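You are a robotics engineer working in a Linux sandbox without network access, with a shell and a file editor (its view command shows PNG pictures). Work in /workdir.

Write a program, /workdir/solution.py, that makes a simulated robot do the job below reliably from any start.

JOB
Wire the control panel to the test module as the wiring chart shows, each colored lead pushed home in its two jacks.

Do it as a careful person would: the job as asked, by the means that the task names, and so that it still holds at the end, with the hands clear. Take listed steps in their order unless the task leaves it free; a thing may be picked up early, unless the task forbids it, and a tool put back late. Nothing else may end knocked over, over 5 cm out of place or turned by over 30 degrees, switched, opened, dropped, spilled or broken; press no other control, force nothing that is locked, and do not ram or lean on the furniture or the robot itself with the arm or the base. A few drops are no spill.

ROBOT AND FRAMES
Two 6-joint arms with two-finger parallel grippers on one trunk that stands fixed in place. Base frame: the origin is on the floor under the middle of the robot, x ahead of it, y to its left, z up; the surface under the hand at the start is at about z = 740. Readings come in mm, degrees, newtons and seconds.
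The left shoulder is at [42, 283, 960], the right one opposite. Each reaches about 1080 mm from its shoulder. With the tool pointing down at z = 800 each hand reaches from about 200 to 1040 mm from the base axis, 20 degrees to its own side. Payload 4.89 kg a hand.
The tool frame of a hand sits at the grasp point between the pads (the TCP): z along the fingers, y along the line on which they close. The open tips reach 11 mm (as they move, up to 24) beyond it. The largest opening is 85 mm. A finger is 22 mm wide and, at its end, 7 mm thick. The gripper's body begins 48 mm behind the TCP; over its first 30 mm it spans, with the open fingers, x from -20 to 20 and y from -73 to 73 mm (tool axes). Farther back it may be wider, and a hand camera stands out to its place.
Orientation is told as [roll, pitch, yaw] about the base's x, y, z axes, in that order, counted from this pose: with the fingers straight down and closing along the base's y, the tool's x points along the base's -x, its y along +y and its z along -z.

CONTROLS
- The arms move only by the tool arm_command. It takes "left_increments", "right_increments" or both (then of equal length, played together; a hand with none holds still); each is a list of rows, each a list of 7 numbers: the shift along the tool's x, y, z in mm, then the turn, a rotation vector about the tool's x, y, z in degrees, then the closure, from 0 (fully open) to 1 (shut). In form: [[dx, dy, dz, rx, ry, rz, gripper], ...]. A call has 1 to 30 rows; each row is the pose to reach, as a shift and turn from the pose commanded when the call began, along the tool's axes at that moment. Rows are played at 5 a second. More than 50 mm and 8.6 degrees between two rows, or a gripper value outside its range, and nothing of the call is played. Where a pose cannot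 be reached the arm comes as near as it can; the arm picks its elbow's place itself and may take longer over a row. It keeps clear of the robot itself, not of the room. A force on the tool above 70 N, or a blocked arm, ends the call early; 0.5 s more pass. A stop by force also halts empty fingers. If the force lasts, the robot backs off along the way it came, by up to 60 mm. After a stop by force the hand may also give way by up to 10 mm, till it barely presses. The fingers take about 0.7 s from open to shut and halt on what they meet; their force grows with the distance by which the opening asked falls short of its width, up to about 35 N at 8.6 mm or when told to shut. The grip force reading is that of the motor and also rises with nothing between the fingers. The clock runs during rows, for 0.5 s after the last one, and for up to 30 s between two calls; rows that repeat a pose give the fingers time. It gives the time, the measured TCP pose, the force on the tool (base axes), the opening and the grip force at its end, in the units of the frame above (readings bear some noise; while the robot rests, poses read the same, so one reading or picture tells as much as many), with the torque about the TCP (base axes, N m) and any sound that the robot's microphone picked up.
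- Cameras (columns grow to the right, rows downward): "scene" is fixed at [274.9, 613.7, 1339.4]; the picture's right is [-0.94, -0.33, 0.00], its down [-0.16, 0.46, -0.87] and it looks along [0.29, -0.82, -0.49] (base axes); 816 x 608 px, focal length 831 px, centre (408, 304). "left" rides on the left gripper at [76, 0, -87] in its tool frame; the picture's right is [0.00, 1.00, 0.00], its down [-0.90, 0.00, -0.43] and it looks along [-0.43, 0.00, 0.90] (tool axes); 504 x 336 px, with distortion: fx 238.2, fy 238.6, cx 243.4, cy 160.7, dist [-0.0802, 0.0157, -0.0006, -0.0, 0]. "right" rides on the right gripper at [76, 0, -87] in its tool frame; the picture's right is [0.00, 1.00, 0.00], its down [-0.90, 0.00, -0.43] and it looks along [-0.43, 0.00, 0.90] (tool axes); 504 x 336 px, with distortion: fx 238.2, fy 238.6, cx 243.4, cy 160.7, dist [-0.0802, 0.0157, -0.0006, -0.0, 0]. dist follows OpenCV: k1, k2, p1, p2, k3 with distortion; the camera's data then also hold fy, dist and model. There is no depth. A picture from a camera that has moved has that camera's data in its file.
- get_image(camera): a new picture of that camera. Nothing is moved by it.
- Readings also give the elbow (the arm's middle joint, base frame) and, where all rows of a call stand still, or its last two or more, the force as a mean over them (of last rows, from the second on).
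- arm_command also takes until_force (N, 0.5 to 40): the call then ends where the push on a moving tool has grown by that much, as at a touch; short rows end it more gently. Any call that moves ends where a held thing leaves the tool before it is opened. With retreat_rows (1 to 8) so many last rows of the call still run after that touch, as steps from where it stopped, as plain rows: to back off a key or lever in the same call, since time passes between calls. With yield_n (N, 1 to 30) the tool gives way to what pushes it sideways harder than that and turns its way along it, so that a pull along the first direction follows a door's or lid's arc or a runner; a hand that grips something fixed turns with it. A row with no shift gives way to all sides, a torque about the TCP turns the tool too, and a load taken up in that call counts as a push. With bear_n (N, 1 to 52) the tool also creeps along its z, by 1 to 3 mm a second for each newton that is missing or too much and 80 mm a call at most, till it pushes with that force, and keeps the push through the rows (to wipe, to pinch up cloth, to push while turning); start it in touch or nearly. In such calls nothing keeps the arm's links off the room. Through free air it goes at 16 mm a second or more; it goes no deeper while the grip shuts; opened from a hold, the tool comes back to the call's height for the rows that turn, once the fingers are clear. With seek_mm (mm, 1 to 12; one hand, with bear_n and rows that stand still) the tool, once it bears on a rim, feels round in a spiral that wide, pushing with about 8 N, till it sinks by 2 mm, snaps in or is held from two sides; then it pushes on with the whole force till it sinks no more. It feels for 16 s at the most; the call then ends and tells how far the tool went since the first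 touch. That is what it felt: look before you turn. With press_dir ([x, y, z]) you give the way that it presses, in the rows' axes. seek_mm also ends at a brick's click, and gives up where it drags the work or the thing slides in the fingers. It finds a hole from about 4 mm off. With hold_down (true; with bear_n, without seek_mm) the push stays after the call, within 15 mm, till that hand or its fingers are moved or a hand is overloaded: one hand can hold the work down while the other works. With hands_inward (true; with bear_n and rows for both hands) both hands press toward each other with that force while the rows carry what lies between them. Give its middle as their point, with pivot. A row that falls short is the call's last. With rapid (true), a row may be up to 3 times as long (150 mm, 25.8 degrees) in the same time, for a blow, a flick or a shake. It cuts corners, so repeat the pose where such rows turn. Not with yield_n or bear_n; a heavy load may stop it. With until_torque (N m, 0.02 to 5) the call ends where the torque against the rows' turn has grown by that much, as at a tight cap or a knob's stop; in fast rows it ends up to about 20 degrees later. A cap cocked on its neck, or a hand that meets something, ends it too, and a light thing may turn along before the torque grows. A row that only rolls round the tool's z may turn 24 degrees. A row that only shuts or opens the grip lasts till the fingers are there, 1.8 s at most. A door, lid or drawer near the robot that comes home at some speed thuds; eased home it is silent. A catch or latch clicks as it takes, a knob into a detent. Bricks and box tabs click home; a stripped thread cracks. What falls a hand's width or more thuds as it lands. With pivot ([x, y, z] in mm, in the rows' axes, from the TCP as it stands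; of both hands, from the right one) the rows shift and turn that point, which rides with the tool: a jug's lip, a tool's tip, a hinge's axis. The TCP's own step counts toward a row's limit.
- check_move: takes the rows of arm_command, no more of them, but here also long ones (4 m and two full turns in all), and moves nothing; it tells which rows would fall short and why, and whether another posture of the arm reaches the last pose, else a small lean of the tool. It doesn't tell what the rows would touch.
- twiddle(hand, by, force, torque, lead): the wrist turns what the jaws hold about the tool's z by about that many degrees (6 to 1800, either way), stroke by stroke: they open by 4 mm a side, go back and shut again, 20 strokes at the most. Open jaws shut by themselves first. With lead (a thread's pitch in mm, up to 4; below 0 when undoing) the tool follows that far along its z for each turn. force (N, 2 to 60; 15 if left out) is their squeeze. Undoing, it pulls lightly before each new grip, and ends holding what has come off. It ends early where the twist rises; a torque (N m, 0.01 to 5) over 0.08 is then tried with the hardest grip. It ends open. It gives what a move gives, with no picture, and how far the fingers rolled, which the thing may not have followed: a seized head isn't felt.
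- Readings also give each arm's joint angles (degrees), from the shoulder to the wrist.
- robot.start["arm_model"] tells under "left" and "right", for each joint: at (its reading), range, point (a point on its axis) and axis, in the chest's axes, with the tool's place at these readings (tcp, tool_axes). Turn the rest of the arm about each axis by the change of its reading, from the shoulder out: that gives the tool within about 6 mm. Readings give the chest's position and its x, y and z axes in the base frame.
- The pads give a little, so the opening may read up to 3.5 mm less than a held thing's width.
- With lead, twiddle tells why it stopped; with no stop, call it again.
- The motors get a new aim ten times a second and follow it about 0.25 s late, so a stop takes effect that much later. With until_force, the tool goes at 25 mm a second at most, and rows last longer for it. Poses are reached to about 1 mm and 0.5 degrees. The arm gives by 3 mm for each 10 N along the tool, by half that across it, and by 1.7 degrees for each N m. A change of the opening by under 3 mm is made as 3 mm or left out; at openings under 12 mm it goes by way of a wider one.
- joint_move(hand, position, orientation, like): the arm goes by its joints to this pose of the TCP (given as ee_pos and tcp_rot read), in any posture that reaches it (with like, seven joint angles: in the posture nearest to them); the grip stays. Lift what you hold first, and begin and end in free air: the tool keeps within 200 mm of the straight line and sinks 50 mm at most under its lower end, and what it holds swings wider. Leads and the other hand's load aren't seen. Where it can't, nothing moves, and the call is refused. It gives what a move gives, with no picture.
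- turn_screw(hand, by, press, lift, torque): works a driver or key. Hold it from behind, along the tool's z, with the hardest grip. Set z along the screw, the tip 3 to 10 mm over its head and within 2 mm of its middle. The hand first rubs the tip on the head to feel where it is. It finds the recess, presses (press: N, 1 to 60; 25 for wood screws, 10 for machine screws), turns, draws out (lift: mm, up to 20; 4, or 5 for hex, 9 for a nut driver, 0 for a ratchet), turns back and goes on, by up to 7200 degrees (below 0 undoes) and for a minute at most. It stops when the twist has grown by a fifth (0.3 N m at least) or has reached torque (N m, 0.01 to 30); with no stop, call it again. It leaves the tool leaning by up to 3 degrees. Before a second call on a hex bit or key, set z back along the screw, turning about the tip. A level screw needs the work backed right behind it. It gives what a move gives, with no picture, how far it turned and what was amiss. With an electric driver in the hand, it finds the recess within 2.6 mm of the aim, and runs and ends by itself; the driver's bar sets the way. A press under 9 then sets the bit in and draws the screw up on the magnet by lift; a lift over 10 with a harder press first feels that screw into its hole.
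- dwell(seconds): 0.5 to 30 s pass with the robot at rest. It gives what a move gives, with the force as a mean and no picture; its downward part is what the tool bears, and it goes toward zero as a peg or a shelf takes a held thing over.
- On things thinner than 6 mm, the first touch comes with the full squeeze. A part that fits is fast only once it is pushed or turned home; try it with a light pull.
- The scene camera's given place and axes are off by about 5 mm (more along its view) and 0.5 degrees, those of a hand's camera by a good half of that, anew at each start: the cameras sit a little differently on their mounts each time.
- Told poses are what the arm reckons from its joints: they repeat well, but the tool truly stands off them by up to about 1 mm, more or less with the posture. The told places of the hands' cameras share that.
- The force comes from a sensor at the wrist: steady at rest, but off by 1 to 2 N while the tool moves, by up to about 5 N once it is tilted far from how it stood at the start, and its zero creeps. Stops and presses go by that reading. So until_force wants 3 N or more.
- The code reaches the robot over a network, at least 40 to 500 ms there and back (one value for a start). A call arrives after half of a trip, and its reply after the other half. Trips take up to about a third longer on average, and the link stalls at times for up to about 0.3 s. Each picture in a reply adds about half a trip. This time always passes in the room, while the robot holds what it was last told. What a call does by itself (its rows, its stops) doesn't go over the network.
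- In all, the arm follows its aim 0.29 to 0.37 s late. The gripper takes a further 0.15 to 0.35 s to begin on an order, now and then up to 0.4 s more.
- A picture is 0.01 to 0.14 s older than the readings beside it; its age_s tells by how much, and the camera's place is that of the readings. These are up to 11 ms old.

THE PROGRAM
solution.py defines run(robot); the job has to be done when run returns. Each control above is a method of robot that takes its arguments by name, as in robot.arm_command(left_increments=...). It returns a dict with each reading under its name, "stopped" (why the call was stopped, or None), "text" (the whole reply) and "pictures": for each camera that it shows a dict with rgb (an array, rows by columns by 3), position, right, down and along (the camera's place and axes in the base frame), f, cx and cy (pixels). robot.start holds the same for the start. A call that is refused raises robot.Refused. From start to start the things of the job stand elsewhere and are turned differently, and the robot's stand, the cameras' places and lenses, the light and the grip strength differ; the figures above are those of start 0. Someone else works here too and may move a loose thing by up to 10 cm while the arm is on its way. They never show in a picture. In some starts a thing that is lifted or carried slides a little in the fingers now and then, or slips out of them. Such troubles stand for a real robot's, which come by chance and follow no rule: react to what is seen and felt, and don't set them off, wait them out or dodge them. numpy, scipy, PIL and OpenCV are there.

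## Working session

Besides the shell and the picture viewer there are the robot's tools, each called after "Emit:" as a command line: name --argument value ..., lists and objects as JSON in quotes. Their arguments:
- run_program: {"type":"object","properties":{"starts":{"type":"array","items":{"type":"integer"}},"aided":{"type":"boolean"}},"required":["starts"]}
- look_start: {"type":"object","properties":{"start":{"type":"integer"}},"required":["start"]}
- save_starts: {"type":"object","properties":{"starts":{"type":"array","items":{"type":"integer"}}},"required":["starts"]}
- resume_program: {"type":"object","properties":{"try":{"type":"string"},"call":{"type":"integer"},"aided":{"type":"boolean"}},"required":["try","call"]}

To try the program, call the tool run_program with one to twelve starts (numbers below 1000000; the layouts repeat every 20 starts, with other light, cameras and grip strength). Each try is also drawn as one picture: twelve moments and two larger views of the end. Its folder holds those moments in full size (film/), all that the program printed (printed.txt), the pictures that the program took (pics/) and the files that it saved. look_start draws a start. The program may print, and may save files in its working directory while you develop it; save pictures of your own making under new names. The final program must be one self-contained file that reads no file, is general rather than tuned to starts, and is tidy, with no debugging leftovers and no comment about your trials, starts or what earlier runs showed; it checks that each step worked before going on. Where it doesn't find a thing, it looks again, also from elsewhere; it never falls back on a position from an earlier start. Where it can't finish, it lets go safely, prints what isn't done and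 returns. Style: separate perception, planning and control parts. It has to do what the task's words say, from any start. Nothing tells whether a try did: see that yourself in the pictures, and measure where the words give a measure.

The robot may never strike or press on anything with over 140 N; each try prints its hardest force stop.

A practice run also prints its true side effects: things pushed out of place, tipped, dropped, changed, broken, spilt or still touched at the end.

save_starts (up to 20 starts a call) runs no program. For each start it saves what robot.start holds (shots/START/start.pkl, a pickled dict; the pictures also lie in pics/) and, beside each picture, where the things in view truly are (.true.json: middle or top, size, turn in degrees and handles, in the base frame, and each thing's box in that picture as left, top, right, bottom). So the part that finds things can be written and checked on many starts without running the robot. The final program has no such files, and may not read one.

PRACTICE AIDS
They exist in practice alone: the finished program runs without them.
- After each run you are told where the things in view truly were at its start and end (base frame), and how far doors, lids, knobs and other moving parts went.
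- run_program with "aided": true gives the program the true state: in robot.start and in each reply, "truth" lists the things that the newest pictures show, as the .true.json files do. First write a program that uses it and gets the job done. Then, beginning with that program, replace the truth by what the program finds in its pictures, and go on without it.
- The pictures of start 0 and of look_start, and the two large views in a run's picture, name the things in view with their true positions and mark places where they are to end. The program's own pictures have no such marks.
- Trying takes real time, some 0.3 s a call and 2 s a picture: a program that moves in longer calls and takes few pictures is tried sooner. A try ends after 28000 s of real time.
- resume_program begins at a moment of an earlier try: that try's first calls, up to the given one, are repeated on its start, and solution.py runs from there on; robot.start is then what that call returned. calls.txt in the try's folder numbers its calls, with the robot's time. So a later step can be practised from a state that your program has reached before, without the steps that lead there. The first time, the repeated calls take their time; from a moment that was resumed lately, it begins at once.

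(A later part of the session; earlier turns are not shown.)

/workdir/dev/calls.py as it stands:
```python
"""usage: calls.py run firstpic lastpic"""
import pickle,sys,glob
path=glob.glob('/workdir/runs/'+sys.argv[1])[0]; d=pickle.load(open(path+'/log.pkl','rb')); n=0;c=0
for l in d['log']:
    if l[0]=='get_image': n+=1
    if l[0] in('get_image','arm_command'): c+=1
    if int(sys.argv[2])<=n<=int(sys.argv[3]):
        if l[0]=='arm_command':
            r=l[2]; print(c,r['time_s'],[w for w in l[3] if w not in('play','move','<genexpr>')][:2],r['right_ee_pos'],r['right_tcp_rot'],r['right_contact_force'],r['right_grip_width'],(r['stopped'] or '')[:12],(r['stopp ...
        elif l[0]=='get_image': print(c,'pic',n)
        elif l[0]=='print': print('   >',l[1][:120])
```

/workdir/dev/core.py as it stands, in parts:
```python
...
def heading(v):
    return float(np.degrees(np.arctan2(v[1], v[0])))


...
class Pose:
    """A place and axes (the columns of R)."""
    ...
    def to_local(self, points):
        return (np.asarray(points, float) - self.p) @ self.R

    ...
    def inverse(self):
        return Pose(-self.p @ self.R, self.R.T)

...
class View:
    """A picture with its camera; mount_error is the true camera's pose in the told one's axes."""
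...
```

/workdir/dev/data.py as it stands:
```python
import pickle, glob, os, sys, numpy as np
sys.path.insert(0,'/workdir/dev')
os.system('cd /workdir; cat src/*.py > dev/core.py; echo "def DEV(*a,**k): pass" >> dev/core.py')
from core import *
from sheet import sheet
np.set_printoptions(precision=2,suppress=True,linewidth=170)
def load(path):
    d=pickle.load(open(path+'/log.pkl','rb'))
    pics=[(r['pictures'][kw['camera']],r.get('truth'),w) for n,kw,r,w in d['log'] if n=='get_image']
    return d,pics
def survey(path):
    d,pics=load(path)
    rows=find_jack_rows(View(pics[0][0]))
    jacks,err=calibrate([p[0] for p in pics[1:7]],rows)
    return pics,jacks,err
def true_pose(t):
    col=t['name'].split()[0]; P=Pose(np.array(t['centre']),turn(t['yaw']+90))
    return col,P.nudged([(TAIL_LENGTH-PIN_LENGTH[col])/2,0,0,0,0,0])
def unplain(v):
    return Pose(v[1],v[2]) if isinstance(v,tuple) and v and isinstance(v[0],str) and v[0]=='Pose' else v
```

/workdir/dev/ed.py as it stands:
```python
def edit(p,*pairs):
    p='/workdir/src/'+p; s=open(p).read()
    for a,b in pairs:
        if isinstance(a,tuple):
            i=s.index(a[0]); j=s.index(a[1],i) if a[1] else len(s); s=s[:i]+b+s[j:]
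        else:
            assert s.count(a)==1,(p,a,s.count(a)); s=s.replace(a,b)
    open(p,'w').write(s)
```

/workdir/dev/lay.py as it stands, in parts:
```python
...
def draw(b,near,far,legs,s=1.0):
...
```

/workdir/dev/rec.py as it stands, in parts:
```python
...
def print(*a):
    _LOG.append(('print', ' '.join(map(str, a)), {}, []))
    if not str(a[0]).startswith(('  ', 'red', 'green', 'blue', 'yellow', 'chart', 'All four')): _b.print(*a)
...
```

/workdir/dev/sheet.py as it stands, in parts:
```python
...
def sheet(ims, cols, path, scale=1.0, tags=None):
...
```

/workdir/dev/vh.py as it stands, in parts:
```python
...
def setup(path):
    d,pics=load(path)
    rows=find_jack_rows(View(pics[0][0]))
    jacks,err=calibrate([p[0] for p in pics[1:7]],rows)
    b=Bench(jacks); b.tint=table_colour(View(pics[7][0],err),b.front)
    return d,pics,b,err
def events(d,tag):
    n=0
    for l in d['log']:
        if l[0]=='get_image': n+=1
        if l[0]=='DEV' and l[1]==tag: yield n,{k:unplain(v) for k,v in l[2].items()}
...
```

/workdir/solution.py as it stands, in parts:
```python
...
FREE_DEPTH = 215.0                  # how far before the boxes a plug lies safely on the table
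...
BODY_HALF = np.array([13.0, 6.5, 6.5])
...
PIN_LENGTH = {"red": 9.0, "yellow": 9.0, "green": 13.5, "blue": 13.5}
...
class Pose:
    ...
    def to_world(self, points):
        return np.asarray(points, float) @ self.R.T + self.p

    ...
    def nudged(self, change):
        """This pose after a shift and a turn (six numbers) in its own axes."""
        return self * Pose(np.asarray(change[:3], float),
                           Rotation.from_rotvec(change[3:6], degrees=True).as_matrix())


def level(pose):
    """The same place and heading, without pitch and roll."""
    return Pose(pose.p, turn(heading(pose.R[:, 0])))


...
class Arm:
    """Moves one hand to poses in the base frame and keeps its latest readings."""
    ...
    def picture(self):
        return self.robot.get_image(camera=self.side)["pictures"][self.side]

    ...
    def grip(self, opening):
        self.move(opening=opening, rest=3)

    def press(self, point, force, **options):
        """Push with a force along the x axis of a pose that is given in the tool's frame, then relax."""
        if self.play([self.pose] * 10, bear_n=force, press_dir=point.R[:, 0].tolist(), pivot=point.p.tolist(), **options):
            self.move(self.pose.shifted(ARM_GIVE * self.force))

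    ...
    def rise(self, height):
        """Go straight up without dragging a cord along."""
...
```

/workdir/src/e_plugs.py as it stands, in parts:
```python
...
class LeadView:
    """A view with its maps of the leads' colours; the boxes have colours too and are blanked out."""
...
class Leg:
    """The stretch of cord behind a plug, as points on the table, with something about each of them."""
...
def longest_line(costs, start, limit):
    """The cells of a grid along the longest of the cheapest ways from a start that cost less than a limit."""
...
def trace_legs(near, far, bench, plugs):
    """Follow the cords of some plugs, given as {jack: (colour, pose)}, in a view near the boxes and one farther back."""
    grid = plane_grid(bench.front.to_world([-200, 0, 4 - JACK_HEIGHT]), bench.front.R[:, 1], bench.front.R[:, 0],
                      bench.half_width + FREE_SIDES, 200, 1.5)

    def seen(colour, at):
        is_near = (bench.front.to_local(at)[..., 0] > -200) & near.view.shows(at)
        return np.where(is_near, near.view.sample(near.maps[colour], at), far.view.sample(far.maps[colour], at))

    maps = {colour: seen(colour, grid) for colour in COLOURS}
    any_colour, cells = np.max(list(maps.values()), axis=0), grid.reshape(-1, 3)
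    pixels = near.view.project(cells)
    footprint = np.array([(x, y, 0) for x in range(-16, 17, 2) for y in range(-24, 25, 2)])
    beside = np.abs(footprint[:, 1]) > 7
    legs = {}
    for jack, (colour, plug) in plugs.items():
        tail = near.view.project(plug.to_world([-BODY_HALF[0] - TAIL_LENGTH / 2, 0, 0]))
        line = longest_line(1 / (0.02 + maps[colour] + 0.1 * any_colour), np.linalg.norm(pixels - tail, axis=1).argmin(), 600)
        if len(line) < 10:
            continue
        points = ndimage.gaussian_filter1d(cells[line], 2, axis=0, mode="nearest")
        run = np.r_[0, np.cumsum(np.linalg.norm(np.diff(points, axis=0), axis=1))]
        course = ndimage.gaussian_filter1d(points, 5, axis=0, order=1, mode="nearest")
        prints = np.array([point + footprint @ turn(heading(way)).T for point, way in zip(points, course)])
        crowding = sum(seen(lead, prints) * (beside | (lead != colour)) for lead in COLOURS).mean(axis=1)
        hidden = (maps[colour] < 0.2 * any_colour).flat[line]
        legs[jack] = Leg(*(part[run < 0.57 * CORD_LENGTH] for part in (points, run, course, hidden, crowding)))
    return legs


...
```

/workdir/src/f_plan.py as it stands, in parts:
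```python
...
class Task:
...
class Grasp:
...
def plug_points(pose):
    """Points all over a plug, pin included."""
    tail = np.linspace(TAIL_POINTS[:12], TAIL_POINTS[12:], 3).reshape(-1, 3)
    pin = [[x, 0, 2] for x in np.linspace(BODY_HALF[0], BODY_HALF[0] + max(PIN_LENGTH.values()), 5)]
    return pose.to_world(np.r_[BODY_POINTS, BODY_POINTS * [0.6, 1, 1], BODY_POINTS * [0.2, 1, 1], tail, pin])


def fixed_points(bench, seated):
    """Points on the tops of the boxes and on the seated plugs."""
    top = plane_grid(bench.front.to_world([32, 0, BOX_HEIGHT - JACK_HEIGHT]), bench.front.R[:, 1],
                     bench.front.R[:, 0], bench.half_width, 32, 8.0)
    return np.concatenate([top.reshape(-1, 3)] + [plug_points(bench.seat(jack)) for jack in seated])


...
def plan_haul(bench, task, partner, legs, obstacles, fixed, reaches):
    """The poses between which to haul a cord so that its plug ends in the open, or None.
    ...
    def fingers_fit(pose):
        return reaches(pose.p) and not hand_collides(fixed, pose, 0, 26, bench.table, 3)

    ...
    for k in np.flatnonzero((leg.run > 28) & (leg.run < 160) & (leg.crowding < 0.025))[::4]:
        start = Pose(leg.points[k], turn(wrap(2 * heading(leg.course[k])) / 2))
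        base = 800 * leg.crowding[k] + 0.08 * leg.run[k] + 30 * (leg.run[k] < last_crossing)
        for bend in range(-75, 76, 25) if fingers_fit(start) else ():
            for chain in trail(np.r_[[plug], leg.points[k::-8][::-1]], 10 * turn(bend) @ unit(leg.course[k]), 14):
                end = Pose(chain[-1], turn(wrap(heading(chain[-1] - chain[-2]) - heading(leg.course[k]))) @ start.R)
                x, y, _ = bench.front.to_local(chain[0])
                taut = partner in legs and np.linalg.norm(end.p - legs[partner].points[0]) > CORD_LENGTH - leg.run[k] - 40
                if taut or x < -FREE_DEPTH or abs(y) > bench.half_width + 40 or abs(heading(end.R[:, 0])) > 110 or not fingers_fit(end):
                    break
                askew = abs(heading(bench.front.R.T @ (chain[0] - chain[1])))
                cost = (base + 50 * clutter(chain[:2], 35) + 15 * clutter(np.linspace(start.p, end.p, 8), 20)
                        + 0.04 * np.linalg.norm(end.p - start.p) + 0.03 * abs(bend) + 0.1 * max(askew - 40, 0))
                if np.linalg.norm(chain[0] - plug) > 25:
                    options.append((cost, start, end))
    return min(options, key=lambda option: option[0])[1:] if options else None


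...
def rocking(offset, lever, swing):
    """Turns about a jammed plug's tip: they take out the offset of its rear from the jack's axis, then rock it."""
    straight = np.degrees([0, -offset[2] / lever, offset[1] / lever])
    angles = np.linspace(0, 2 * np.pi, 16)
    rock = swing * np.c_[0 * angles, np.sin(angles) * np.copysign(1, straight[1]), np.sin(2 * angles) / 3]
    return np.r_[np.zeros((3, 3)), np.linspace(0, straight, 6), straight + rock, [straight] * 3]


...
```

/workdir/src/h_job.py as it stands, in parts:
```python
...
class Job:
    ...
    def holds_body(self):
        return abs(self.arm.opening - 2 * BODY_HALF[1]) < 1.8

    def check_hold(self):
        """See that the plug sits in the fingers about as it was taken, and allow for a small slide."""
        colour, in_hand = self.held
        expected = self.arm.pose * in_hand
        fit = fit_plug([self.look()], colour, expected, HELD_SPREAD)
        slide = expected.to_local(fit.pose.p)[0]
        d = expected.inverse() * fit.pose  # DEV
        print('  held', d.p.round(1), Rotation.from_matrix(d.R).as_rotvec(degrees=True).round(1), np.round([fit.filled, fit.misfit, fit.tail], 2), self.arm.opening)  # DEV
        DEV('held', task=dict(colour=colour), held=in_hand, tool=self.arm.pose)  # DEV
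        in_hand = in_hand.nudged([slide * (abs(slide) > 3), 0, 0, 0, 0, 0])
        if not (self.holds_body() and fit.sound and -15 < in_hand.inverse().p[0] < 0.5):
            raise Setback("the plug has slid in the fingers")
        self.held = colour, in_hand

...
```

```bash
cd /workdir/dev && python - <<'E'
from ed import edit
edit('h_job.py',("""        if not (self.holds_body() and fit.sound and -15 < in_hand.inverse().p[0] < 0.5):
""","""        place = -in_hand.p[0] * np.sign(in_hand.R[0, 0])
        if not (self.holds_body() and fit.sound and -15 < place < 0.5):
"""))
E
python lay.py
cat > hl.py <<'E'
"""test plan_haul on logged legs events; draws the plans"""
from vh import *
import sys,time
W=dict(red=(0,5),yellow=(2,7),green=(1,4),blue=(3,6))
from lay import draw
ims=[]
for arg in sys.argv[1:]:
    run,ks=arg.split(':'); d,pics,b,err=setup('/workdir/runs/'+run)
    ev=list(events(d,'legs')); tk=list(events(d,'take'))
    for k in map(int,ks.split(',')):
        n,e=ev[k]; legs={j:Leg(**l) for j,l in e['legs'].items()}
        tasks=[Task(c,Pose(p,R),j) for c,p,R,j in e['tasks']]
        t=[x for m,x in tk if m>n][0]; task=[x for x in tasks if x.jack==t['task']['jack']][0]
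        others=[x for x in tasks if x is not task]
        partner=sum(W[task.colour])-task.jack
        obstacles=[plug_points(o.plug) for o in others]+[np.empty((0,3))]+[leg.points[leg.run<(120 if j==partner else np.inf)] for j,leg in legs.items() if j!=task.jack]
        t0=time.time()
        plan=plan_haul(b,task,partner,legs,np.concatenate(obstacles)[::2],fixed_points(b,e['seated']),lambda p:np.hypot(p[0]-60,p[1]+420)<912)
        print(run,k,task.colour,task.jack,t['grasp']['cost'],plan and [(q.p.round(),round(heading(q.R[:,0]))) for q in plan],round(time.time()-t0,1))
        m=n-2
        while not np.allclose(b.front.to_local(View(pics[m][0]).told.p)[:2],b.front.to_local(View(pics[7][0]).told.p)[:2],atol=3): m-=1
        im=draw(b,LeadView(View(pics[m][0],err),b),LeadView(View(pics[n-1][0],err),b),{task.jack:legs[task.jack]} if task.jack in legs else {},0.9)
        u=lambda p:(int((290-b.front.to_local(p)[1])*0.9),int((15-b.front.to_local(p)[0])*0.9))
        if plan: cv2.arrowedLine(im,u(plan[0].p),u(plan[1].p),(255,0,255),2)
        ims.append(im)
sheet(ims,3,'z.png')
E
python show.py 015 | cut -c1-190 | head -70
```

```text
20 y2<r5 y7<r5 |  r0:0.3 r5:0.2 y7:0.9 y2:0.2 g4:0.7 g1:1.4 b3:1.3 b6:0.1 = 5.0 0.2
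22 r5<y2 |  y7:0.2 r0:0.4 y2:0.4 b3:0.5 b6:1.2 r5:0.4 g4:1.2 g1:0.2 = 4.5 0.2
26 y2<r0 y7<r5 |  r5:0.1 r0:0.0 y2:1.0 y7:0.8 g4:1.4 g1:0.1 b3:0.7 b6:0.0 = 4.0 0.2
29 r0<y2 r5<y2 y7<r5 |  y7:1.6 y2:0.0 r5:1.0 g4:0.7 g1:1.7 r0:3.3 b3:0.6 b6:0.1 = 9.0 0.2
30  |  y7:0.0 r0:0.3 y2:0.2 r5:0.2 b3:0.6 b6:0.0 g4:1.3 g1:0.0 = 2.5 0.2
31 g4<r0 |  y2:0.1 y7:0.0 r0:0.3 r5:0.8 b3:1.3 b6:0.0 g4:1.4 g1:0.0 = 3.9 0.2
33 g4<r0 |  r0:0.1 y7:0.3 r5:0.2 y2:0.0 b3:0.9 b6:0.8 g4:1.4 g1:0.1 = 3.8 0.2
34 b3<y7 |  r0:0.1 y2:0.5 y7:0.2 r5:0.3 g4:1.4 g1:0.4 b3:0.7 b6:0.0 = 3.5 0.2
37 y2<b3 y7<b3 |  r0:0.2 y7:1.8 r5:0.2 y2:2.4 g4:1.1 g1:0.9 b3:1.0 b6:0.0 = 7.5 0.2
38  |  r0:0.1 r5:0.0 y2:0.2 y7:0.2 g4:1.5 g1:0.6 b3:0.9 b6:0.0 = 3.4 0.2
== 015_start20 r5 g1 r0 y7 y2 g4 b3 b6
   35 y7 (589,-206,-36°) G38:-65,-13,19,1.5,30.9,60 !again 4.4
   54 g4 (588,14,8°) !pinned {0} G57:-5,-5,19,1.5,1.1,4
   62 b3 (585,-274,-14°) G65:-49,-9,19,1.5,21.1,60
== 015_start26 r5 r0 y2 y7 g4 g1 b3 b6
== 015_start30 y7 r0 y2 r5 b6 b3 b3 b3 b3 g4 g1
   35 r5 (639,-62,-19°) !pinned {2} G38:-5,-5,26,1.5,0,4
   51 b3 (567,-178,28°) G54:-21,-5,26,1.5,12.8,40 H56:x6.1 p-22.5 f0.86 w12.7 !plug has slid in fingers
   59 b3 (629,-51,43°) !pinned {5} G62:19,-5,19,2.9,40.5,43 H64:x-12.4 p-4.9 f0.95 w12.7 !plug has slid in fingers
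   68 b3 (621,-81,34°) !pinned {2, 5} G71:-1,-1,19,1.7,7.4,4 !haul [ 533. -149.  744.] [-79. -62.  -0.] 0. !haul stopped [-58. -46.  13.] !plug had to be hauled into open first
   75 b3 (576,-130,49°) G78:-17,-5,26,8.8,9.7,38 H80:x-0.8 p-12.3 f0.93 w13.2 P12.8>1,-1,-2.2 snap !unsure {2: 2.7}
== 015_start33 r0 y7 r5 y2 b3 b6 g4 g4 g1 g4 g4
   43 b3 (617,-177,-18°) !pinned {7} G46:7,-5,19,1.5,10.1,4 H48:x-1.6 p-10.3 f0.91 w12.9
   59 g4 (626,99,54°) G62:-25,-5,26,1.5,53.3,60 !haul [540.  14. 744.] [-47. -45.  -0.] -0.7  !plug had to be hauled into open first
   66 g4 (590,46,44°) G69:43,-5,19,1.5,24.9,43 H71:x4.8 p-13.9 f0.94 w13.2 !plug has slid in fingers
   82 g4 (633,-99,-42°) !pinned {2} G85:-21,-5,26,6.6,10.9,52 !haul [544. -24. 744.] [-88.  74.  -0.] 0.0 1 !plug had to be hauled into open first
== 015_start34 r0 y7 y2 r5 b6 b3 g4 g1
   27 y2 (534,24,23°) !pinned {3} G30:-5,-5,26,1.5,0,4
   59 g4 (541,175,1°) G62:-21,-9,26,1.5,11.3,39 H64:x0.1 p-12.2 f0.94 w13.3
== 015_start38 r0 r5 y2 y7 g1 g4 g4 g4 g4 b6 b3 g4
   53 g4 (580,214,57°) G56:-5,-5,19,1.5,45,44 !plug was held back or lost on its way !unsure {0: 2.9}
   63 g4 (535,90,51°) !pinned {0} G66:-61,-9,19,5,50.4,60 !haul [544. 123. 744.] [ 22. 108.  -0.] 0.2 2 !haul stopped [13. 58. 11.] !plug had to be hauled into open first !unsure {5: 2.5}
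   73 g4 (560,126,58°) !pinned {0} G76:43,-1,19,5,37,40 !haul [562. 163. 744.] [  9. 120.  -0.] 1.9 2 !haul stopped [ 3. 36. 10.] !plug had to be hauled into open first !unsure {5: 2.7}
   83 g4 (563,143,60°) !pinned {0} G86:27,-5,19,1.5,19,43 H88:x-13.5 p-4.5 f0.95 w12.8 !plug has slid in fingers
   107 g4 (537,25,-51°) G110:-1,-1,19,6.3,27,32 P12.8>-0,-0.3,-2 snap
== 015_start49 y7 y2 r5 g1 r0 r5 r0 g1 g4 g4 g4 g4 g1 b6 b3
   11 y7 (593,-43,-34°) !pinned {5} G14:-5,-5,26,1.5,0,4
   27 r5 (621,99,60°) G30:-41,-5,26,1.5,56.2,60 !haul [570.  21. 745.] [-36. -54.  -0.] -0.2  !haul stopped [ -9. -13.  12.] !plug had to be hauled into open first !unsure {2: 3.0}
   48 r0 (590,151,44°) G51:-21,-5,26,1.5,8.4,34 !again 3.3 !again 3.2 P8.6>3.7,-0.4,-1.9 silent !plug didn't go home
   60 r5 (642,49,-29°) G63:-5,-5,26,2.6,0,4 !again 4.2 !again 3.7 P8.4>4.2,-0.4,-0.2 snap !unsure {1: 9.1} !unsure {1: 8.9} !unplug 1 <pop@withdraw>
   92 g1 (654,196,31°) !pinned {0} G95:-5,-5,26,2.6,8,4 H97:x-18.3 p-17.7 f0.95 w13.2 !plug has slid in fingers
   105 g4 (576,193,5°) G108:-29,-9,26,9.6,18.6,48 !plug had to be laid straight first
   112 g4 (593,187,18°) G115:39,-1,19,5,27.5,40 !plug was held back or lost on its way !unsure {0: 4.0}
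   123 g4 (580,182,16°) G126:-65,-5,19,5,23.2,60 !haul [528. 164. 745.] [-61. -22.  -0.] -0.1  !plug had to be hauled into open first
== 015_start51 y2 y7 r0 r5 g4 g1 g4 g4 g4 b3 b6 g4
   35 r5 (527,79,-18°) !pinned {4} G38:-5,-5,26,1.5,0,12
   43 g4 (557,181,62°) G46:-5,-5,26,1.5,36,44 !plug was held back or lost on its way !unsure {0: 3.1}
   61 g4 (603,41,-5°) G64:-5,-5,26,2.5,0,4 !again 6.0 !again 5.9 P13.6>-4.2,-0.5,1.4 silent !plug didn't go home
   69 g4 (579,-5,-36°) G72:23,-5,19,2.6,14.2,43 !haul [500.  58. 744.] [-51.  41.  -0.] 0.1 2 !plug had to be hauled into open first
   76 g4 (543,36,-35°) G79:23,-1,19,1.8,17.9,40 H81:x3.9 p-7.9 f0.95 w12.8 !plug has slid in fingers
   84 b3 (535,-99,-20°) G87:-17,-5,26,1.5,7.8,37 H89:x-2.1 p-16.8 f0.94 w12.8
   100 g4 (572,-2,-34°) !pinned {3} G103:19,-5,19,2.6,11.9,43
```

```bash
cd /workdir/dev && python hl.py 015_start38:5,6,8 015_start51:4 015_start33:6 015_start49:2 015_start20:3 015_start30:5,7
```

```text
015_start38 5 green 4 45.0 [(array([501., 195., 744.]), 1), (array([410., 301., 744.]), -49)] 0.4
015_start38 6 green 4 50.35338946266165 [(array([559., 142., 744.]), 56), (array([521., 277., 744.]), 106)] 0.1
015_start38 8 green 4 18.973738699027237 None 0.0
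015_start51 4 green 4 36.0 [(array([474., 103., 744.]), 18), (array([335., 120., 744.]), -7)] 0.3
015_start33 6 green 4 53.345 [(array([531.,  10., 744.]), 27), (array([402.,  64., 744.]), -23)] 0.2
015_start49 2 red 5 56.177499999999995 [(array([596.,  57., 745.]), 54), (array([474., -11., 745.]), 29)] 0.3
015_start20 3 yellow 7 30.93936926409424 [(array([ 530., -159.,  744.]), -41), (array([ 395., -121.,  744.]), -16)] 0.4
015_start30 5 blue 3 12.787098817702688 [(array([ 526., -202.,  744.]), 36), (array([ 461., -249.,  744.]), 36)] 0.2
015_start30 7 blue 3 7.379949521910238 [(array([ 535., -148.,  744.]), 35), (array([ 464., -269.,  744.]), 60)] 0.1
```

View /workdir/dev/z.png

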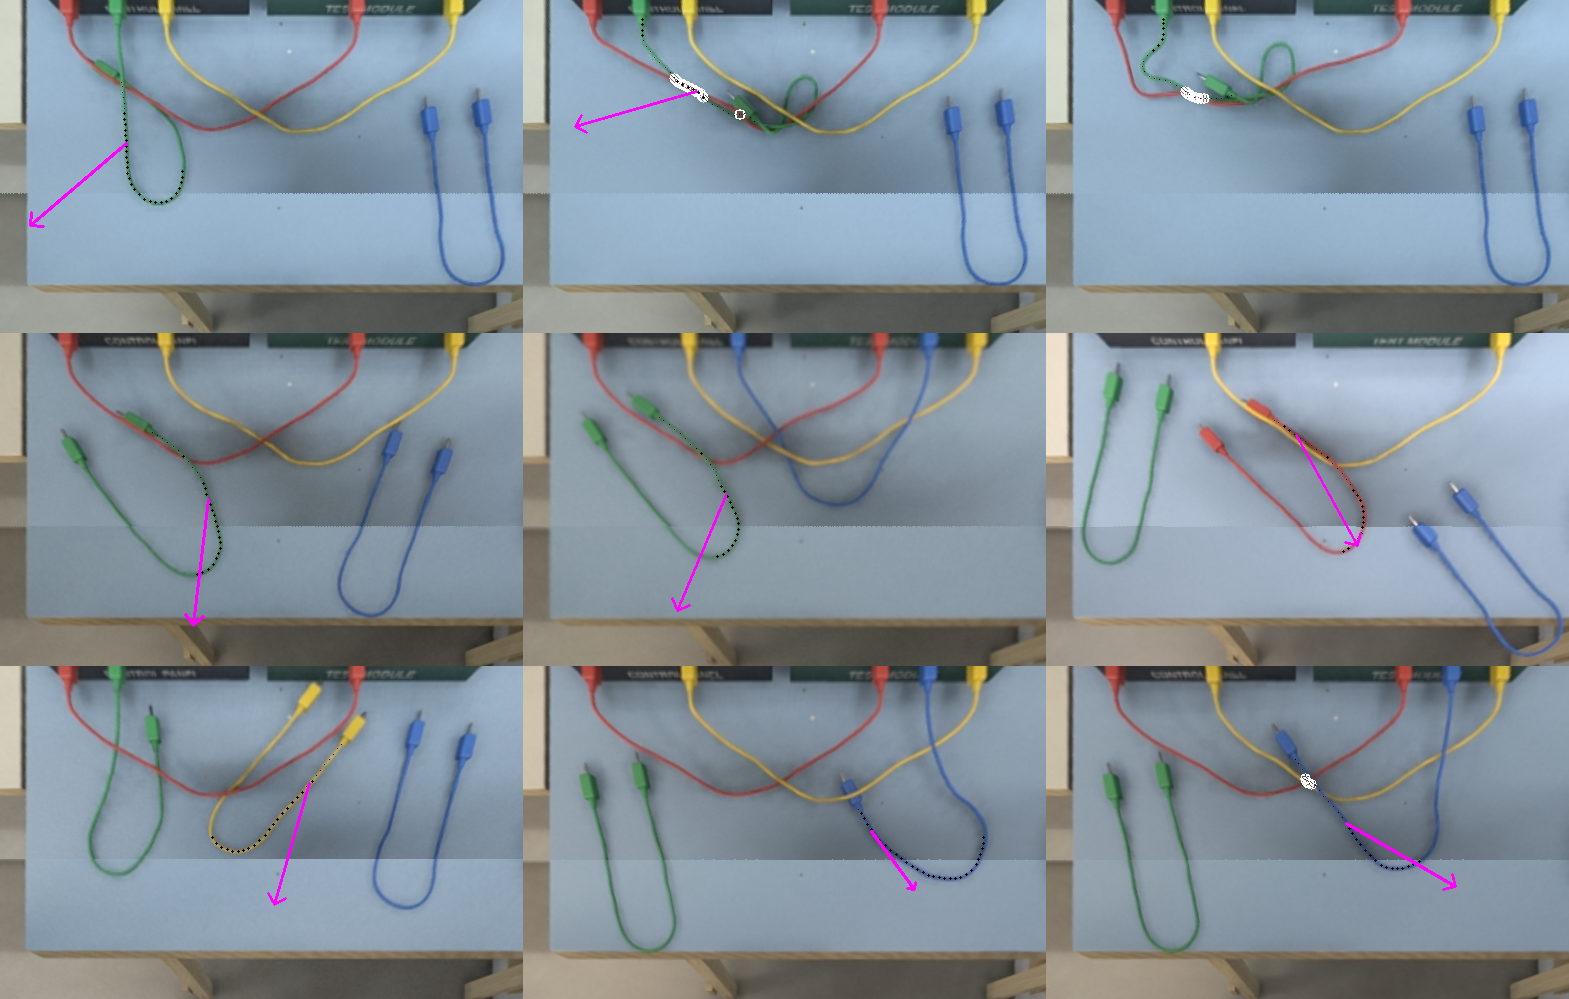

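```bash
cd /workdir/dev && python - <<'E'
from ed import edit
edit('e_plugs.py',("""        line = longest_line(1 / (0.02 + maps[colour] + 0.1 * any_colour), np.linalg.norm(pixels - tail, axis=1).argmin(), 600)
""","""        start = np.linalg.norm(pixels - tail, axis=1).argmin()
        x, y, _ = ((grid - cells[start]) @ level(plug).R).transpose(2, 0, 1)
        off_course = (np.hypot(x, y) < 32) & (np.abs(y) > 3 - 0.7 * x)
        line = longest_line(1 / (0.02 + (maps[colour] + 0.1 * any_colour) * ~off_course), start, 600)
"""))
edit('f_plan.py',("""                if taut or x < -FREE_DEPTH or abs(y) > bench.half_width + 40 or abs(heading(end.R[:, 0])) > 110 or not fingers_fit(end):
                    break
""","""                too_far = x < -FREE_DEPTH or abs(y) > bench.half_width + 40 or bench.front.to_local(end.p)[0] < -FREE_DEPTH - 65
                if taut or too_far or abs(heading(end.R[:, 0])) > 110 or not fingers_fit(end):
                    break
"""))
E
rm lay.pkl; python lay.py; cd .. && cat src/*.py dev/rec.py > solution.py; grep -n -i "seek" runs/015_start51/calls.txt | head -20; cd dev; python calls.py 015_start51 64 67
```

```text
1.0 [201, 201, 201, 200, 201, 202, 202, 200]
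0.9 [201, 202, 201, 201, 202, 202, 127, 201]
1.0 [201, 201, 201, 201, 201, 200, 201, 201]
0.9 [200, 201, 201, 201, 200, 202, 201, 202]
1.0 [201, 202, 200, 202, 200, 200, 201, 201]
1.0 [201, 201, 202, 201, 201, 202, 200, 200]
1.0 [201, 200, 201, 202, 202, 201, 201, 201]
0.9 [200, 200, 200, 201, 200, 201, 134, 200]
0.9 [200, 201, 201, 188, 200, 201, 201, 201]
1.1 [202, 200, 200, 201, 201, 201, 201, 201]
20 y2<r5 y7<r5 |  r0:0.3 r5:0.2 y7:0.9 y2:0.2 g4:0.7 g1:1.4 b3:1.3 b6:0.1 = 5.0 0.2
22 r5<y2 |  y7:0.2 r0:0.4 y2:0.4 b3:0.5 b6:1.2 r5:0.4 g4:1.2 g1:0.2 = 4.5 0.2
26 y2<r0 y7<r5 |  r5:0.1 r0:0.0 y2:1.0 y7:0.8 g4:1.4 g1:0.1 b3:0.7 b6:0.0 = 4.0 0.2
29 r0<y2 r5<y2 y7<r5 |  y7:1.6 y2:0.0 r5:1.0 g4:0.7 g1:1.7 r0:3.3 b3:0.6 b6:0.1 = 9.0 0.2
30  |  y7:0.0 r0:0.3 y2:0.2 r5:0.2 b3:0.6 b6:0.0 g4:1.3 g1:0.0 = 2.5 0.2
31 g4<r0 |  y2:0.1 y7:0.0 r0:0.3 r5:0.8 b3:1.3 b6:0.0 g4:1.4 g1:0.0 = 3.9 0.2
33 g4<r0 |  r0:0.1 y7:0.3 r5:0.2 y2:0.0 b3:0.9 b6:0.8 g4:1.4 g1:0.1 = 3.8 0.2
34 b3<y7 |  r0:0.1 y2:0.5 y7:0.2 r5:0.3 g4:1.4 g1:0.4 b3:0.7 b6:0.0 = 3.5 0.2
37 y2<b3 y7<b3 |  r0:0.2 y7:1.8 r5:0.2 y2:2.4 g4:1.1 g1:0.9 b3:1.0 b6:0.0 = 7.5 0.2
38  |  r0:0.1 r5:0.0 y2:0.2 y7:0.2 g4:1.5 g1:0.6 b3:0.9 b6:0.0 = 3.4 0.2
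196 pic 64
   >   grasp (-5, -5, 26.0, np.float64(2.5)) 0.0 4
197 448.8 ['go', 'travel'] [597.0, 41.6, 844.3] [-0.1, 0.0, -4.7] [-0.2, 0.6, 0.3] 26.5   
198 453.0 ['take', 'wire_next'] [597.0, 41.6, 766.8] [-0.1, 0.0, -4.7] [-0.4, 0.3, 0.0] 26.5   
199 pic 65
200 455.4 ['grip', 'take'] [597.0, 41.6, 766.8] [-0.1, 0.0, -4.7] [-0.4, 0.2, 0.1] 13.2   
201 456.8 ['take', 'wire_next'] [593.4, 42.0, 767.7] [-0.1, 0.0, -4.7] [-0.2, 0.2, -0.1] 13.2   
202 459.9 ['move_plug', 'take'] [592.8, 41.9, 818.8] [-0.1, 0.0, -4.7] [0.0, 0.0, -0.7] 13.2   
203 463.3 ['move_plug', 'carry'] [560.1, -1.0, 818.5] [0.1, -0.1, -0.1] [0.1, 0.5, -0.7] 13.2   
204 pic 66
   >   held [-1.6  0.3 -0. ] [-0.1 -1.3 -0.4] [0.95 0.06 1.  ] 13.2
205 467.5 ['move_plug', 'insert'] [602.8, -0.6, 799.2] [0.1, -0.1, 0.4] [-0.2, 0.1, -0.4] 12.8   
206 468.9 ['move_plug', 'insert'] [606.4, -1.0, 799.1] [-0.3, 0.3, -0.1] [-0.5, 0.5, -0.2] 12.8   
207 470.9 ['insert', 'wire_next'] [611.8, -1.1, 798.5] [0.1, 0.0, -0.1] [-1.6, 0.1, -0.5] 12.8 stopped in r : the force on the tool changed by as much as  
208 476.2 ['press', 'insert'] [619.6, -1.4, 801.2] [0.0, 0.5, -0.2] [-1.6, 0.2, -1.4] 12.8 stopped in r ): it sank and bears again, or is held from tw 
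   >   again 6.0
209 479.2 ['press', 'insert'] [620.0, -1.4, 801.6] [-0.1, 1.3, 0.1] [-24.8, 1.8, 0.8] 12.8   
210 480.6 ['press', 'insert'] [619.7, -1.5, 801.1] [-0.1, 0.5, 0.1] [-5.8, 1.4, -4.1] 12.8   
   >   again 5.9
211 483.5 ['press', 'insert'] [621.1, -1.4, 800.8] [-0.1, -0.1, -0.1] [-30.9, 0.8, -0.8] 12.8   
212 484.9 ['press', 'insert'] [620.8, -1.5, 800.3] [0.1, -1.2, -0.1] [-6.9, 4.3, -6.2] 12.8   
   >   push 13.6 [-4.2 -0.5  1.4] [ 0.1 -1.2 -0.1] False
213 487.2 ['withdraw', 'insert'] [603.5, -2.4, 803.5] [0.1, -1.9, -0.3] [0.2, 0.2, -0.2] 13.2   
214 489.1 ['withdraw', 'insert'] [583.2, -2.5, 803.7] [0.1, -1.9, -0.3] [0.0, 0.3, -0.4] 13.2   
215 491.1 ['rise', 'withdraw'] [583.5, -2.2, 823.8] [0.1, -1.9, -0.3] [0.1, 0.3, -0.6] 13.2   
   >   Setback: the plug didn't go home
216 492.6 ['let_go', 'wire'] [574.1, -6.0, 823.4] [-0.3, -0.1, -0.3] [0.1, 0.4, -0.4] 13.2   
217 496.1 ['let_go', 'wire'] [574.3, -6.1, 767.7] [-0.4, -0.2, -0.3] [-0.1, -0.1, 3.1] 13.2   
218 498.1 ['grip', 'let_go'] [574.6, -6.0, 767.3] [-0.1, 0.2, -0.3] [-0.2, 1.2, 1.2] 22.8   
219 502.6 ['rise', 'let_go'] [574.1, -6.3, 851.5] [-0.1, 0.1, -0.3] [-0.7, 0.1, -0.3] 22.8   
220 504.7 ['go', 'travel'] [688.8, 45.5, 904.6] [-0.2, 0.2, 0.3] [-0.5, -0.2, -0.2] 84.8   
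221 pic 67
222 507.9 ['go', 'travel'] [503.9, 46.1, 993.8] [0.0, -8.4, -0.1] [-0.3, 0.3, -0.5] 84.8   
```

```bash
cd /workdir && sed -n 205,211p runs/015_start51/calls.txt | cut -c1-160; sed -n 158,163p runs/015_start49/calls.txt | cut -c1-160; sed -n 201,205p runs/015_start49/calls.txt | cut -c1-160; cd dev; python calls.py 015_start49 53 54 | head -14;  python calls.py 015_start49 65 65 | head -14
cat > mkjam.py <<'E'
from vh import *
import sys
run,pic=sys.argv[1],int(sys.argv[2])
d,pics,b,err=setup('/workdir/runs/'+run)
n,e=[(n,e) for n,e in events(d,'held') if n<=pic][-1]; t=[t for m,t in events(d,'take') if m<n][-1]
jack=t['task']['jack']; S=b.seat(jack); H=e['held']
src=''.join(open(f).read() for f in sorted(glob.glob('/workdir/src/*.py')))
open('/workdir/solution.py','w').write(src+f'''
def DEV(*a,**k): pass
def run(robot):
    robot.start.setdefault("arm_model",{{"right":{{"point":[[60,-420,0]]}}}})
    arm=Arm(robot,"right"); arm.closure=1.0
    seat=Pose(np.array({S.p.tolist()}),np.array({S.R.tolist()})); in_hand=Pose(np.array({H.p.tolist()}),np.array({H.R.tolist()})); pin={PIN_LENGTH[e['task']['colour']]}
    def show(t):
        d=seat.inverse()*(arm.pose*in_hand); print(t,d.p.round(1),Rotation.from_matrix(d.R).as_rotvec(degrees=True).round(1),arm.sounds,arm.force,arm.opening,arm.reply.get("stopped"),arm.reply["time_s"])
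    show('start')
    for force, swing in ((22, 3), (28, 6)):
        if "snap" not in arm.sounds:
            rear, lever = seat.to_local((arm.pose * in_hand).to_world([-5, 0, 0])), 5 + BODY_HALF[0] + pin
            arm.press(in_hand.nudged([lever - 5, 0, 0, 0, 0, 0]), force, rocking(rear, lever, swing)); show('rock')
    arm.picture()
    arm.grip(26); arm.rise(850)
''')
print(jack,S.p,H.p)
E
python mkjam.py 015_start51 66
```

```text
205 467.5 s arm_command
206 468.9 s arm_command
207 470.9 s arm_command
208 476.2 s arm_command
209 479.2 s arm_command
210 480.6 s arm_command
211 483.5 s arm_command
158 321.7 s arm_command
159 323.6 s arm_command
160 332.1 s arm_command
161 334.9 s arm_command
162 336.2 s arm_command
163 339.0 s arm_command
201 414.7 s arm_command
202 416.8 s arm_command
203 426.7 s arm_command
204 429.6 s arm_command
205 430.8 s arm_command
156 pic 53
   >   held [-2.3  0.6 -0. ] [ 0.6 -5.2 -1.4] [0.94 0.06 1.  ] 12.8
157 320.4 ['move_plug', 'insert'] [659.1, 235.1, 799.5] [0.1, -0.1, -0.2] [-0.1, -0.1, 0.0] 12.8   
158 321.7 ['move_plug', 'insert'] [662.3, 234.9, 799.5] [0.1, -0.1, -0.2] [0.1, 0.3, -0.5] 12.8   
159 323.6 ['insert', 'wire_next'] [667.9, 234.9, 798.9] [0.1, 0.0, -0.2] [-0.1, -0.7, -1.9] 12.8 stopped in r : the force on the tool changed by as much as  
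160 332.1 ['press', 'insert'] [671.5, 232.8, 796.6] [5.4, -5.6, 0.8] [-0.9, -1.4, 0.0] 13.2 stopped in r ): it sank and bears again, or is held from tw 
   >   again 3.3
161 334.9 ['press', 'insert'] [671.9, 232.8, 796.8] [5.2, -4.4, 0.8] [-28.2, -2.0, -0.9] 12.8   
162 336.2 ['press', 'insert'] [671.6, 232.6, 796.4] [5.6, -5.4, 0.8] [-3.5, 7.2, -4.4] 12.8   
   >   again 3.2
163 339.0 ['press', 'insert'] [678.5, 233.5, 797.0] [4.4, -5.1, 0.0] [-29.6, -1.0, -3.0] 12.8   
164 340.3 ['press', 'insert'] [678.3, 233.4, 796.7] [4.7, -6.0, -0.1] [-7.8, 5.2, -4.1] 12.8   
   >   push 8.6 [ 3.7 -0.4 -1.9] [ 4.7 -6.   0.2] False
165 342.3 ['withdraw', 'insert'] [662.3, 230.6, 799.7] [4.5, -6.9, -0.5] [0.1, -0.6, -0.2] 13.2   
199 pic 65
   >   held [-1.   0.3 -0. ] [ 0.2  3.6 -1.2] [0.94 0.06 1.  ] 12.8
200 413.5 ['move_plug', 'insert'] [657.5, -48.7, 798.5] [0.2, 0.0, 0.1] [-0.2, 0.4, 0.0] 12.8   
201 414.7 ['move_plug', 'insert'] [662.8, -49.0, 799.7] [-0.3, 0.1, 0.1] [0.0, 0.4, -0.4] 12.8   
202 416.8 ['insert', 'wire_next'] [667.8, -48.9, 799.8] [-0.3, 0.1, 0.1] [-0.6, 0.7, -0.4] 12.8 stopped in r : the force on the tool changed by as much as  
203 426.7 ['press', 'insert'] [672.3, -49.5, 801.5] [-0.3, 1.1, 0.1] [-1.6, -0.6, 0.3] 12.8 stopped in r ): it sank and bears again, or is held from tw 
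   >   again 4.2
204 429.6 ['press', 'insert'] [673.3, -49.2, 801.8] [-0.4, 2.5, 0.2] [-26.1, -0.6, 1.2] 12.8   
205 430.8 ['press', 'insert'] [672.9, -49.4, 801.4] [-0.1, 1.5, 0.3] [-3.8, 4.2, -4.1] 12.8   
   >   again 3.7
206 433.6 ['press', 'insert'] [680.9, -49.0, 799.4] [-0.9, 1.8, 0.0] [-28.9, 1.9, -3.4] 12.8   snap
207 434.9 ['press', 'insert'] [680.6, -49.0, 799.0] [-0.9, 0.8, 0.0] [-6.9, 3.0, -5.8] 12.8   
   >   push 8.4 [ 4.2 -0.4 -0.2] [-0.9  0.8 -0. ] True
208 437.1 ['grip', 'insert'] [680.6, -49.0, 799.0] [-0.9, 0.8, 0.0] [-0.1, 0.4, -0.3] 25.9   
4 [631.35  -0.95 779.7 ] [-5.96  0.   19.29]
```

Emit:
resume_program --try "015_start51" --call 208 --aided true

```text
start 51: the program ran to its end; ended at 490 s after 5 calls; force stops 0; side effects: none; picture: runs/016_start51/film.png
truly, at the start (base frame, mm): green lead middle [431.0, 184.0, 744.0]; green plug middle [530.0, 253.0, 746.0], turned -70.0 degrees; green plug middle [544.0, 197.0, 746.0], turned -71.0 degrees; red lead middle [411.0, 107.0, 744.0]; red plug middle [519.0, 133.0, 746.0], turned -90.0 degrees; red plug middle [525.0, 78.0, 746.0], turned -92.0 degrees; yellow lead middle [470.0, 43.0, 743.0]; yellow plug middle [589.0, 48.0, 746.0], turned -112.0 degrees; yellow plug middle [567.0, -6.0, 746.0], turned -112.0 degrees; blue lead middle [421.0, -89.0, 743.0]; blue plug middle [538.0, -100.0, 746.0], turned -110.0 degrees; blue plug middle [518.0, -155.0, 746.0], turned -110.0 degrees; stone abutment middle [650.0, 435.0, 770.0], turned -90.0 degrees; track signal middle [585.0, 470.0, 781.0], turned 180.0 degrees; new decoder middle [560.0, -305.0, 755.0], turned -90.0 degrees; locomotive shell middle [580.0, -470.0, 819.0], turned -90.0 degrees
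truly, at the end (base frame, mm): green lead middle [530.0, 94.0, 761.0]; green plug middle [634.0, 187.0, 780.0], turned -90.0 degrees; green plug middle [633.0, -1.0, 780.0], turned -90.0 degrees; red lead middle [559.0, 85.0, 769.0]; red plug middle [631.0, 235.0, 780.0], turned -90.0 degrees; red plug middle [631.0, -48.0, 780.0], turned -93.0 degrees; yellow lead middle [553.0, -5.0, 759.0]; yellow plug middle [631.0, 138.0, 780.0], turned -89.0 degrees; yellow plug middle [631.0, -145.0, 780.0], turned -90.0 degrees; blue lead middle [421.0, -89.0, 743.0]; blue plug middle [538.0, -100.0, 746.0], turned -110.0 degrees; blue plug middle [518.0, -155.0, 746.0], turned -110.0 degrees; wiring chart middle [863.0, 37.0, 885.0], turned -90.0 degrees; new decoder middle [560.0, -305.0, 755.0], turned -90.0 degrees; antistatic pad middle [560.0, -305.0, 746.0], turned -90.0 degrees; track signal middle [585.0, 470.0, 781.0], turned 180.0 degrees
start [-5.9 -0.5  2.1] [ 0.   0.5 -0.2]  [-1.6  0.2 -1.4] 12.8 stopped in row 10 (right hand): it sank and bears again, or is held from two sides; the commanded pose is now the measured one 476.2
rock [ 0.6 -0.4 -0. ] [-0.1 -3.  -0.7] snap [-2.3  2.3 -2.9] 12.8 None 484.1
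```

```bash
cd /workdir/dev && python mkjam.py 015_start49 53
```

```text
0 [681.87 235.33 780.64] [-5.34  0.   18.64]
```

Emit:
resume_program --try "015_start49" --call 160 --aided true

```text
start 49: the program ran to its end; ended at 345 s after 5 calls; force stops 0; side effects: none; picture: runs/017_start49/film.png
truly, at the start (base frame, mm): green lead middle [533.0, 256.0, 743.0]; green plug middle [650.0, 259.0, 746.0], turned -103.0 degrees; green plug middle [637.0, 202.0, 746.0], turned -103.0 degrees; red lead middle [500.0, 86.0, 743.0]; red plug middle [591.0, 153.0, 746.0], turned -67.0 degrees; red plug middle [616.0, 100.0, 746.0], turned -73.0 degrees; yellow lead middle [520.0, 48.0, 744.0]; yellow plug middle [626.0, 6.0, 746.0], turned -129.0 degrees; yellow plug middle [593.0, -44.0, 746.0], turned -124.0 degrees; blue lead middle [418.0, -177.0, 742.0]; blue plug middle [487.0, -83.0, 746.0], turned -51.0 degrees; blue plug middle [524.0, -127.0, 746.0], turned -51.0 degrees; stone abutment middle [700.0, 435.0, 770.0], turned -90.0 degrees; track signal middle [635.0, 470.0, 781.0], turned 180.0 degrees; short stone pier middle [790.0, 425.0, 774.0], turned -90.0 degrees; girder span middle [697.0, 530.0, 750.0], turned -90.0 degrees
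truly, at the end (base frame, mm): green lead middle [562.0, 192.0, 751.0]; green plug middle [684.0, 187.0, 780.0], turned -90.0 degrees; green plug middle [657.0, 200.0, 746.0], turned -69.0 degrees; red lead middle [559.0, 164.0, 753.0]; red plug middle [681.0, 235.0, 779.0], turned -90.0 degrees; red plug middle [638.0, 50.0, 747.0], turned -111.0 degrees; yellow lead middle [603.0, -3.0, 758.0]; yellow plug middle [681.0, 139.0, 780.0], turned -90.0 degrees; yellow plug middle [681.0, -145.0, 780.0], turned -90.0 degrees; blue lead middle [418.0, -177.0, 742.0]; blue plug middle [487.0, -83.0, 746.0], turned -50.0 degrees; blue plug middle [524.0, -127.0, 746.0], turned -51.0 degrees; stone abutment middle [700.0, 435.0, 770.0], turned -90.0 degrees; short stone pier middle [790.0, 425.0, 774.0], turned -90.0 degrees; track signal middle [635.0, 470.0, 781.0], turned 180.0 degrees; wiring chart middle [920.0, 61.0, 885.0], turned -92.0 degrees
start [-3.7 -0.9 -2. ] [ 5.4 -5.6  1.1]  [-0.9 -1.4  0. ] 13.2 stopped in row 10 (right hand): it sank and bears again, or is held from two sides; the commanded pose is now the measured one 332.1
rock [ 0.8 -0.5 -0.4] [ 5.9  0.2 -0.5] snap [-3.4  3.5 -1.3] 12.8 None 339.8
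```

```bash
cd /workdir && cat src/*.py dev/rec.py > solution.py && python -c "import solution"
```

```text
(no output)
```

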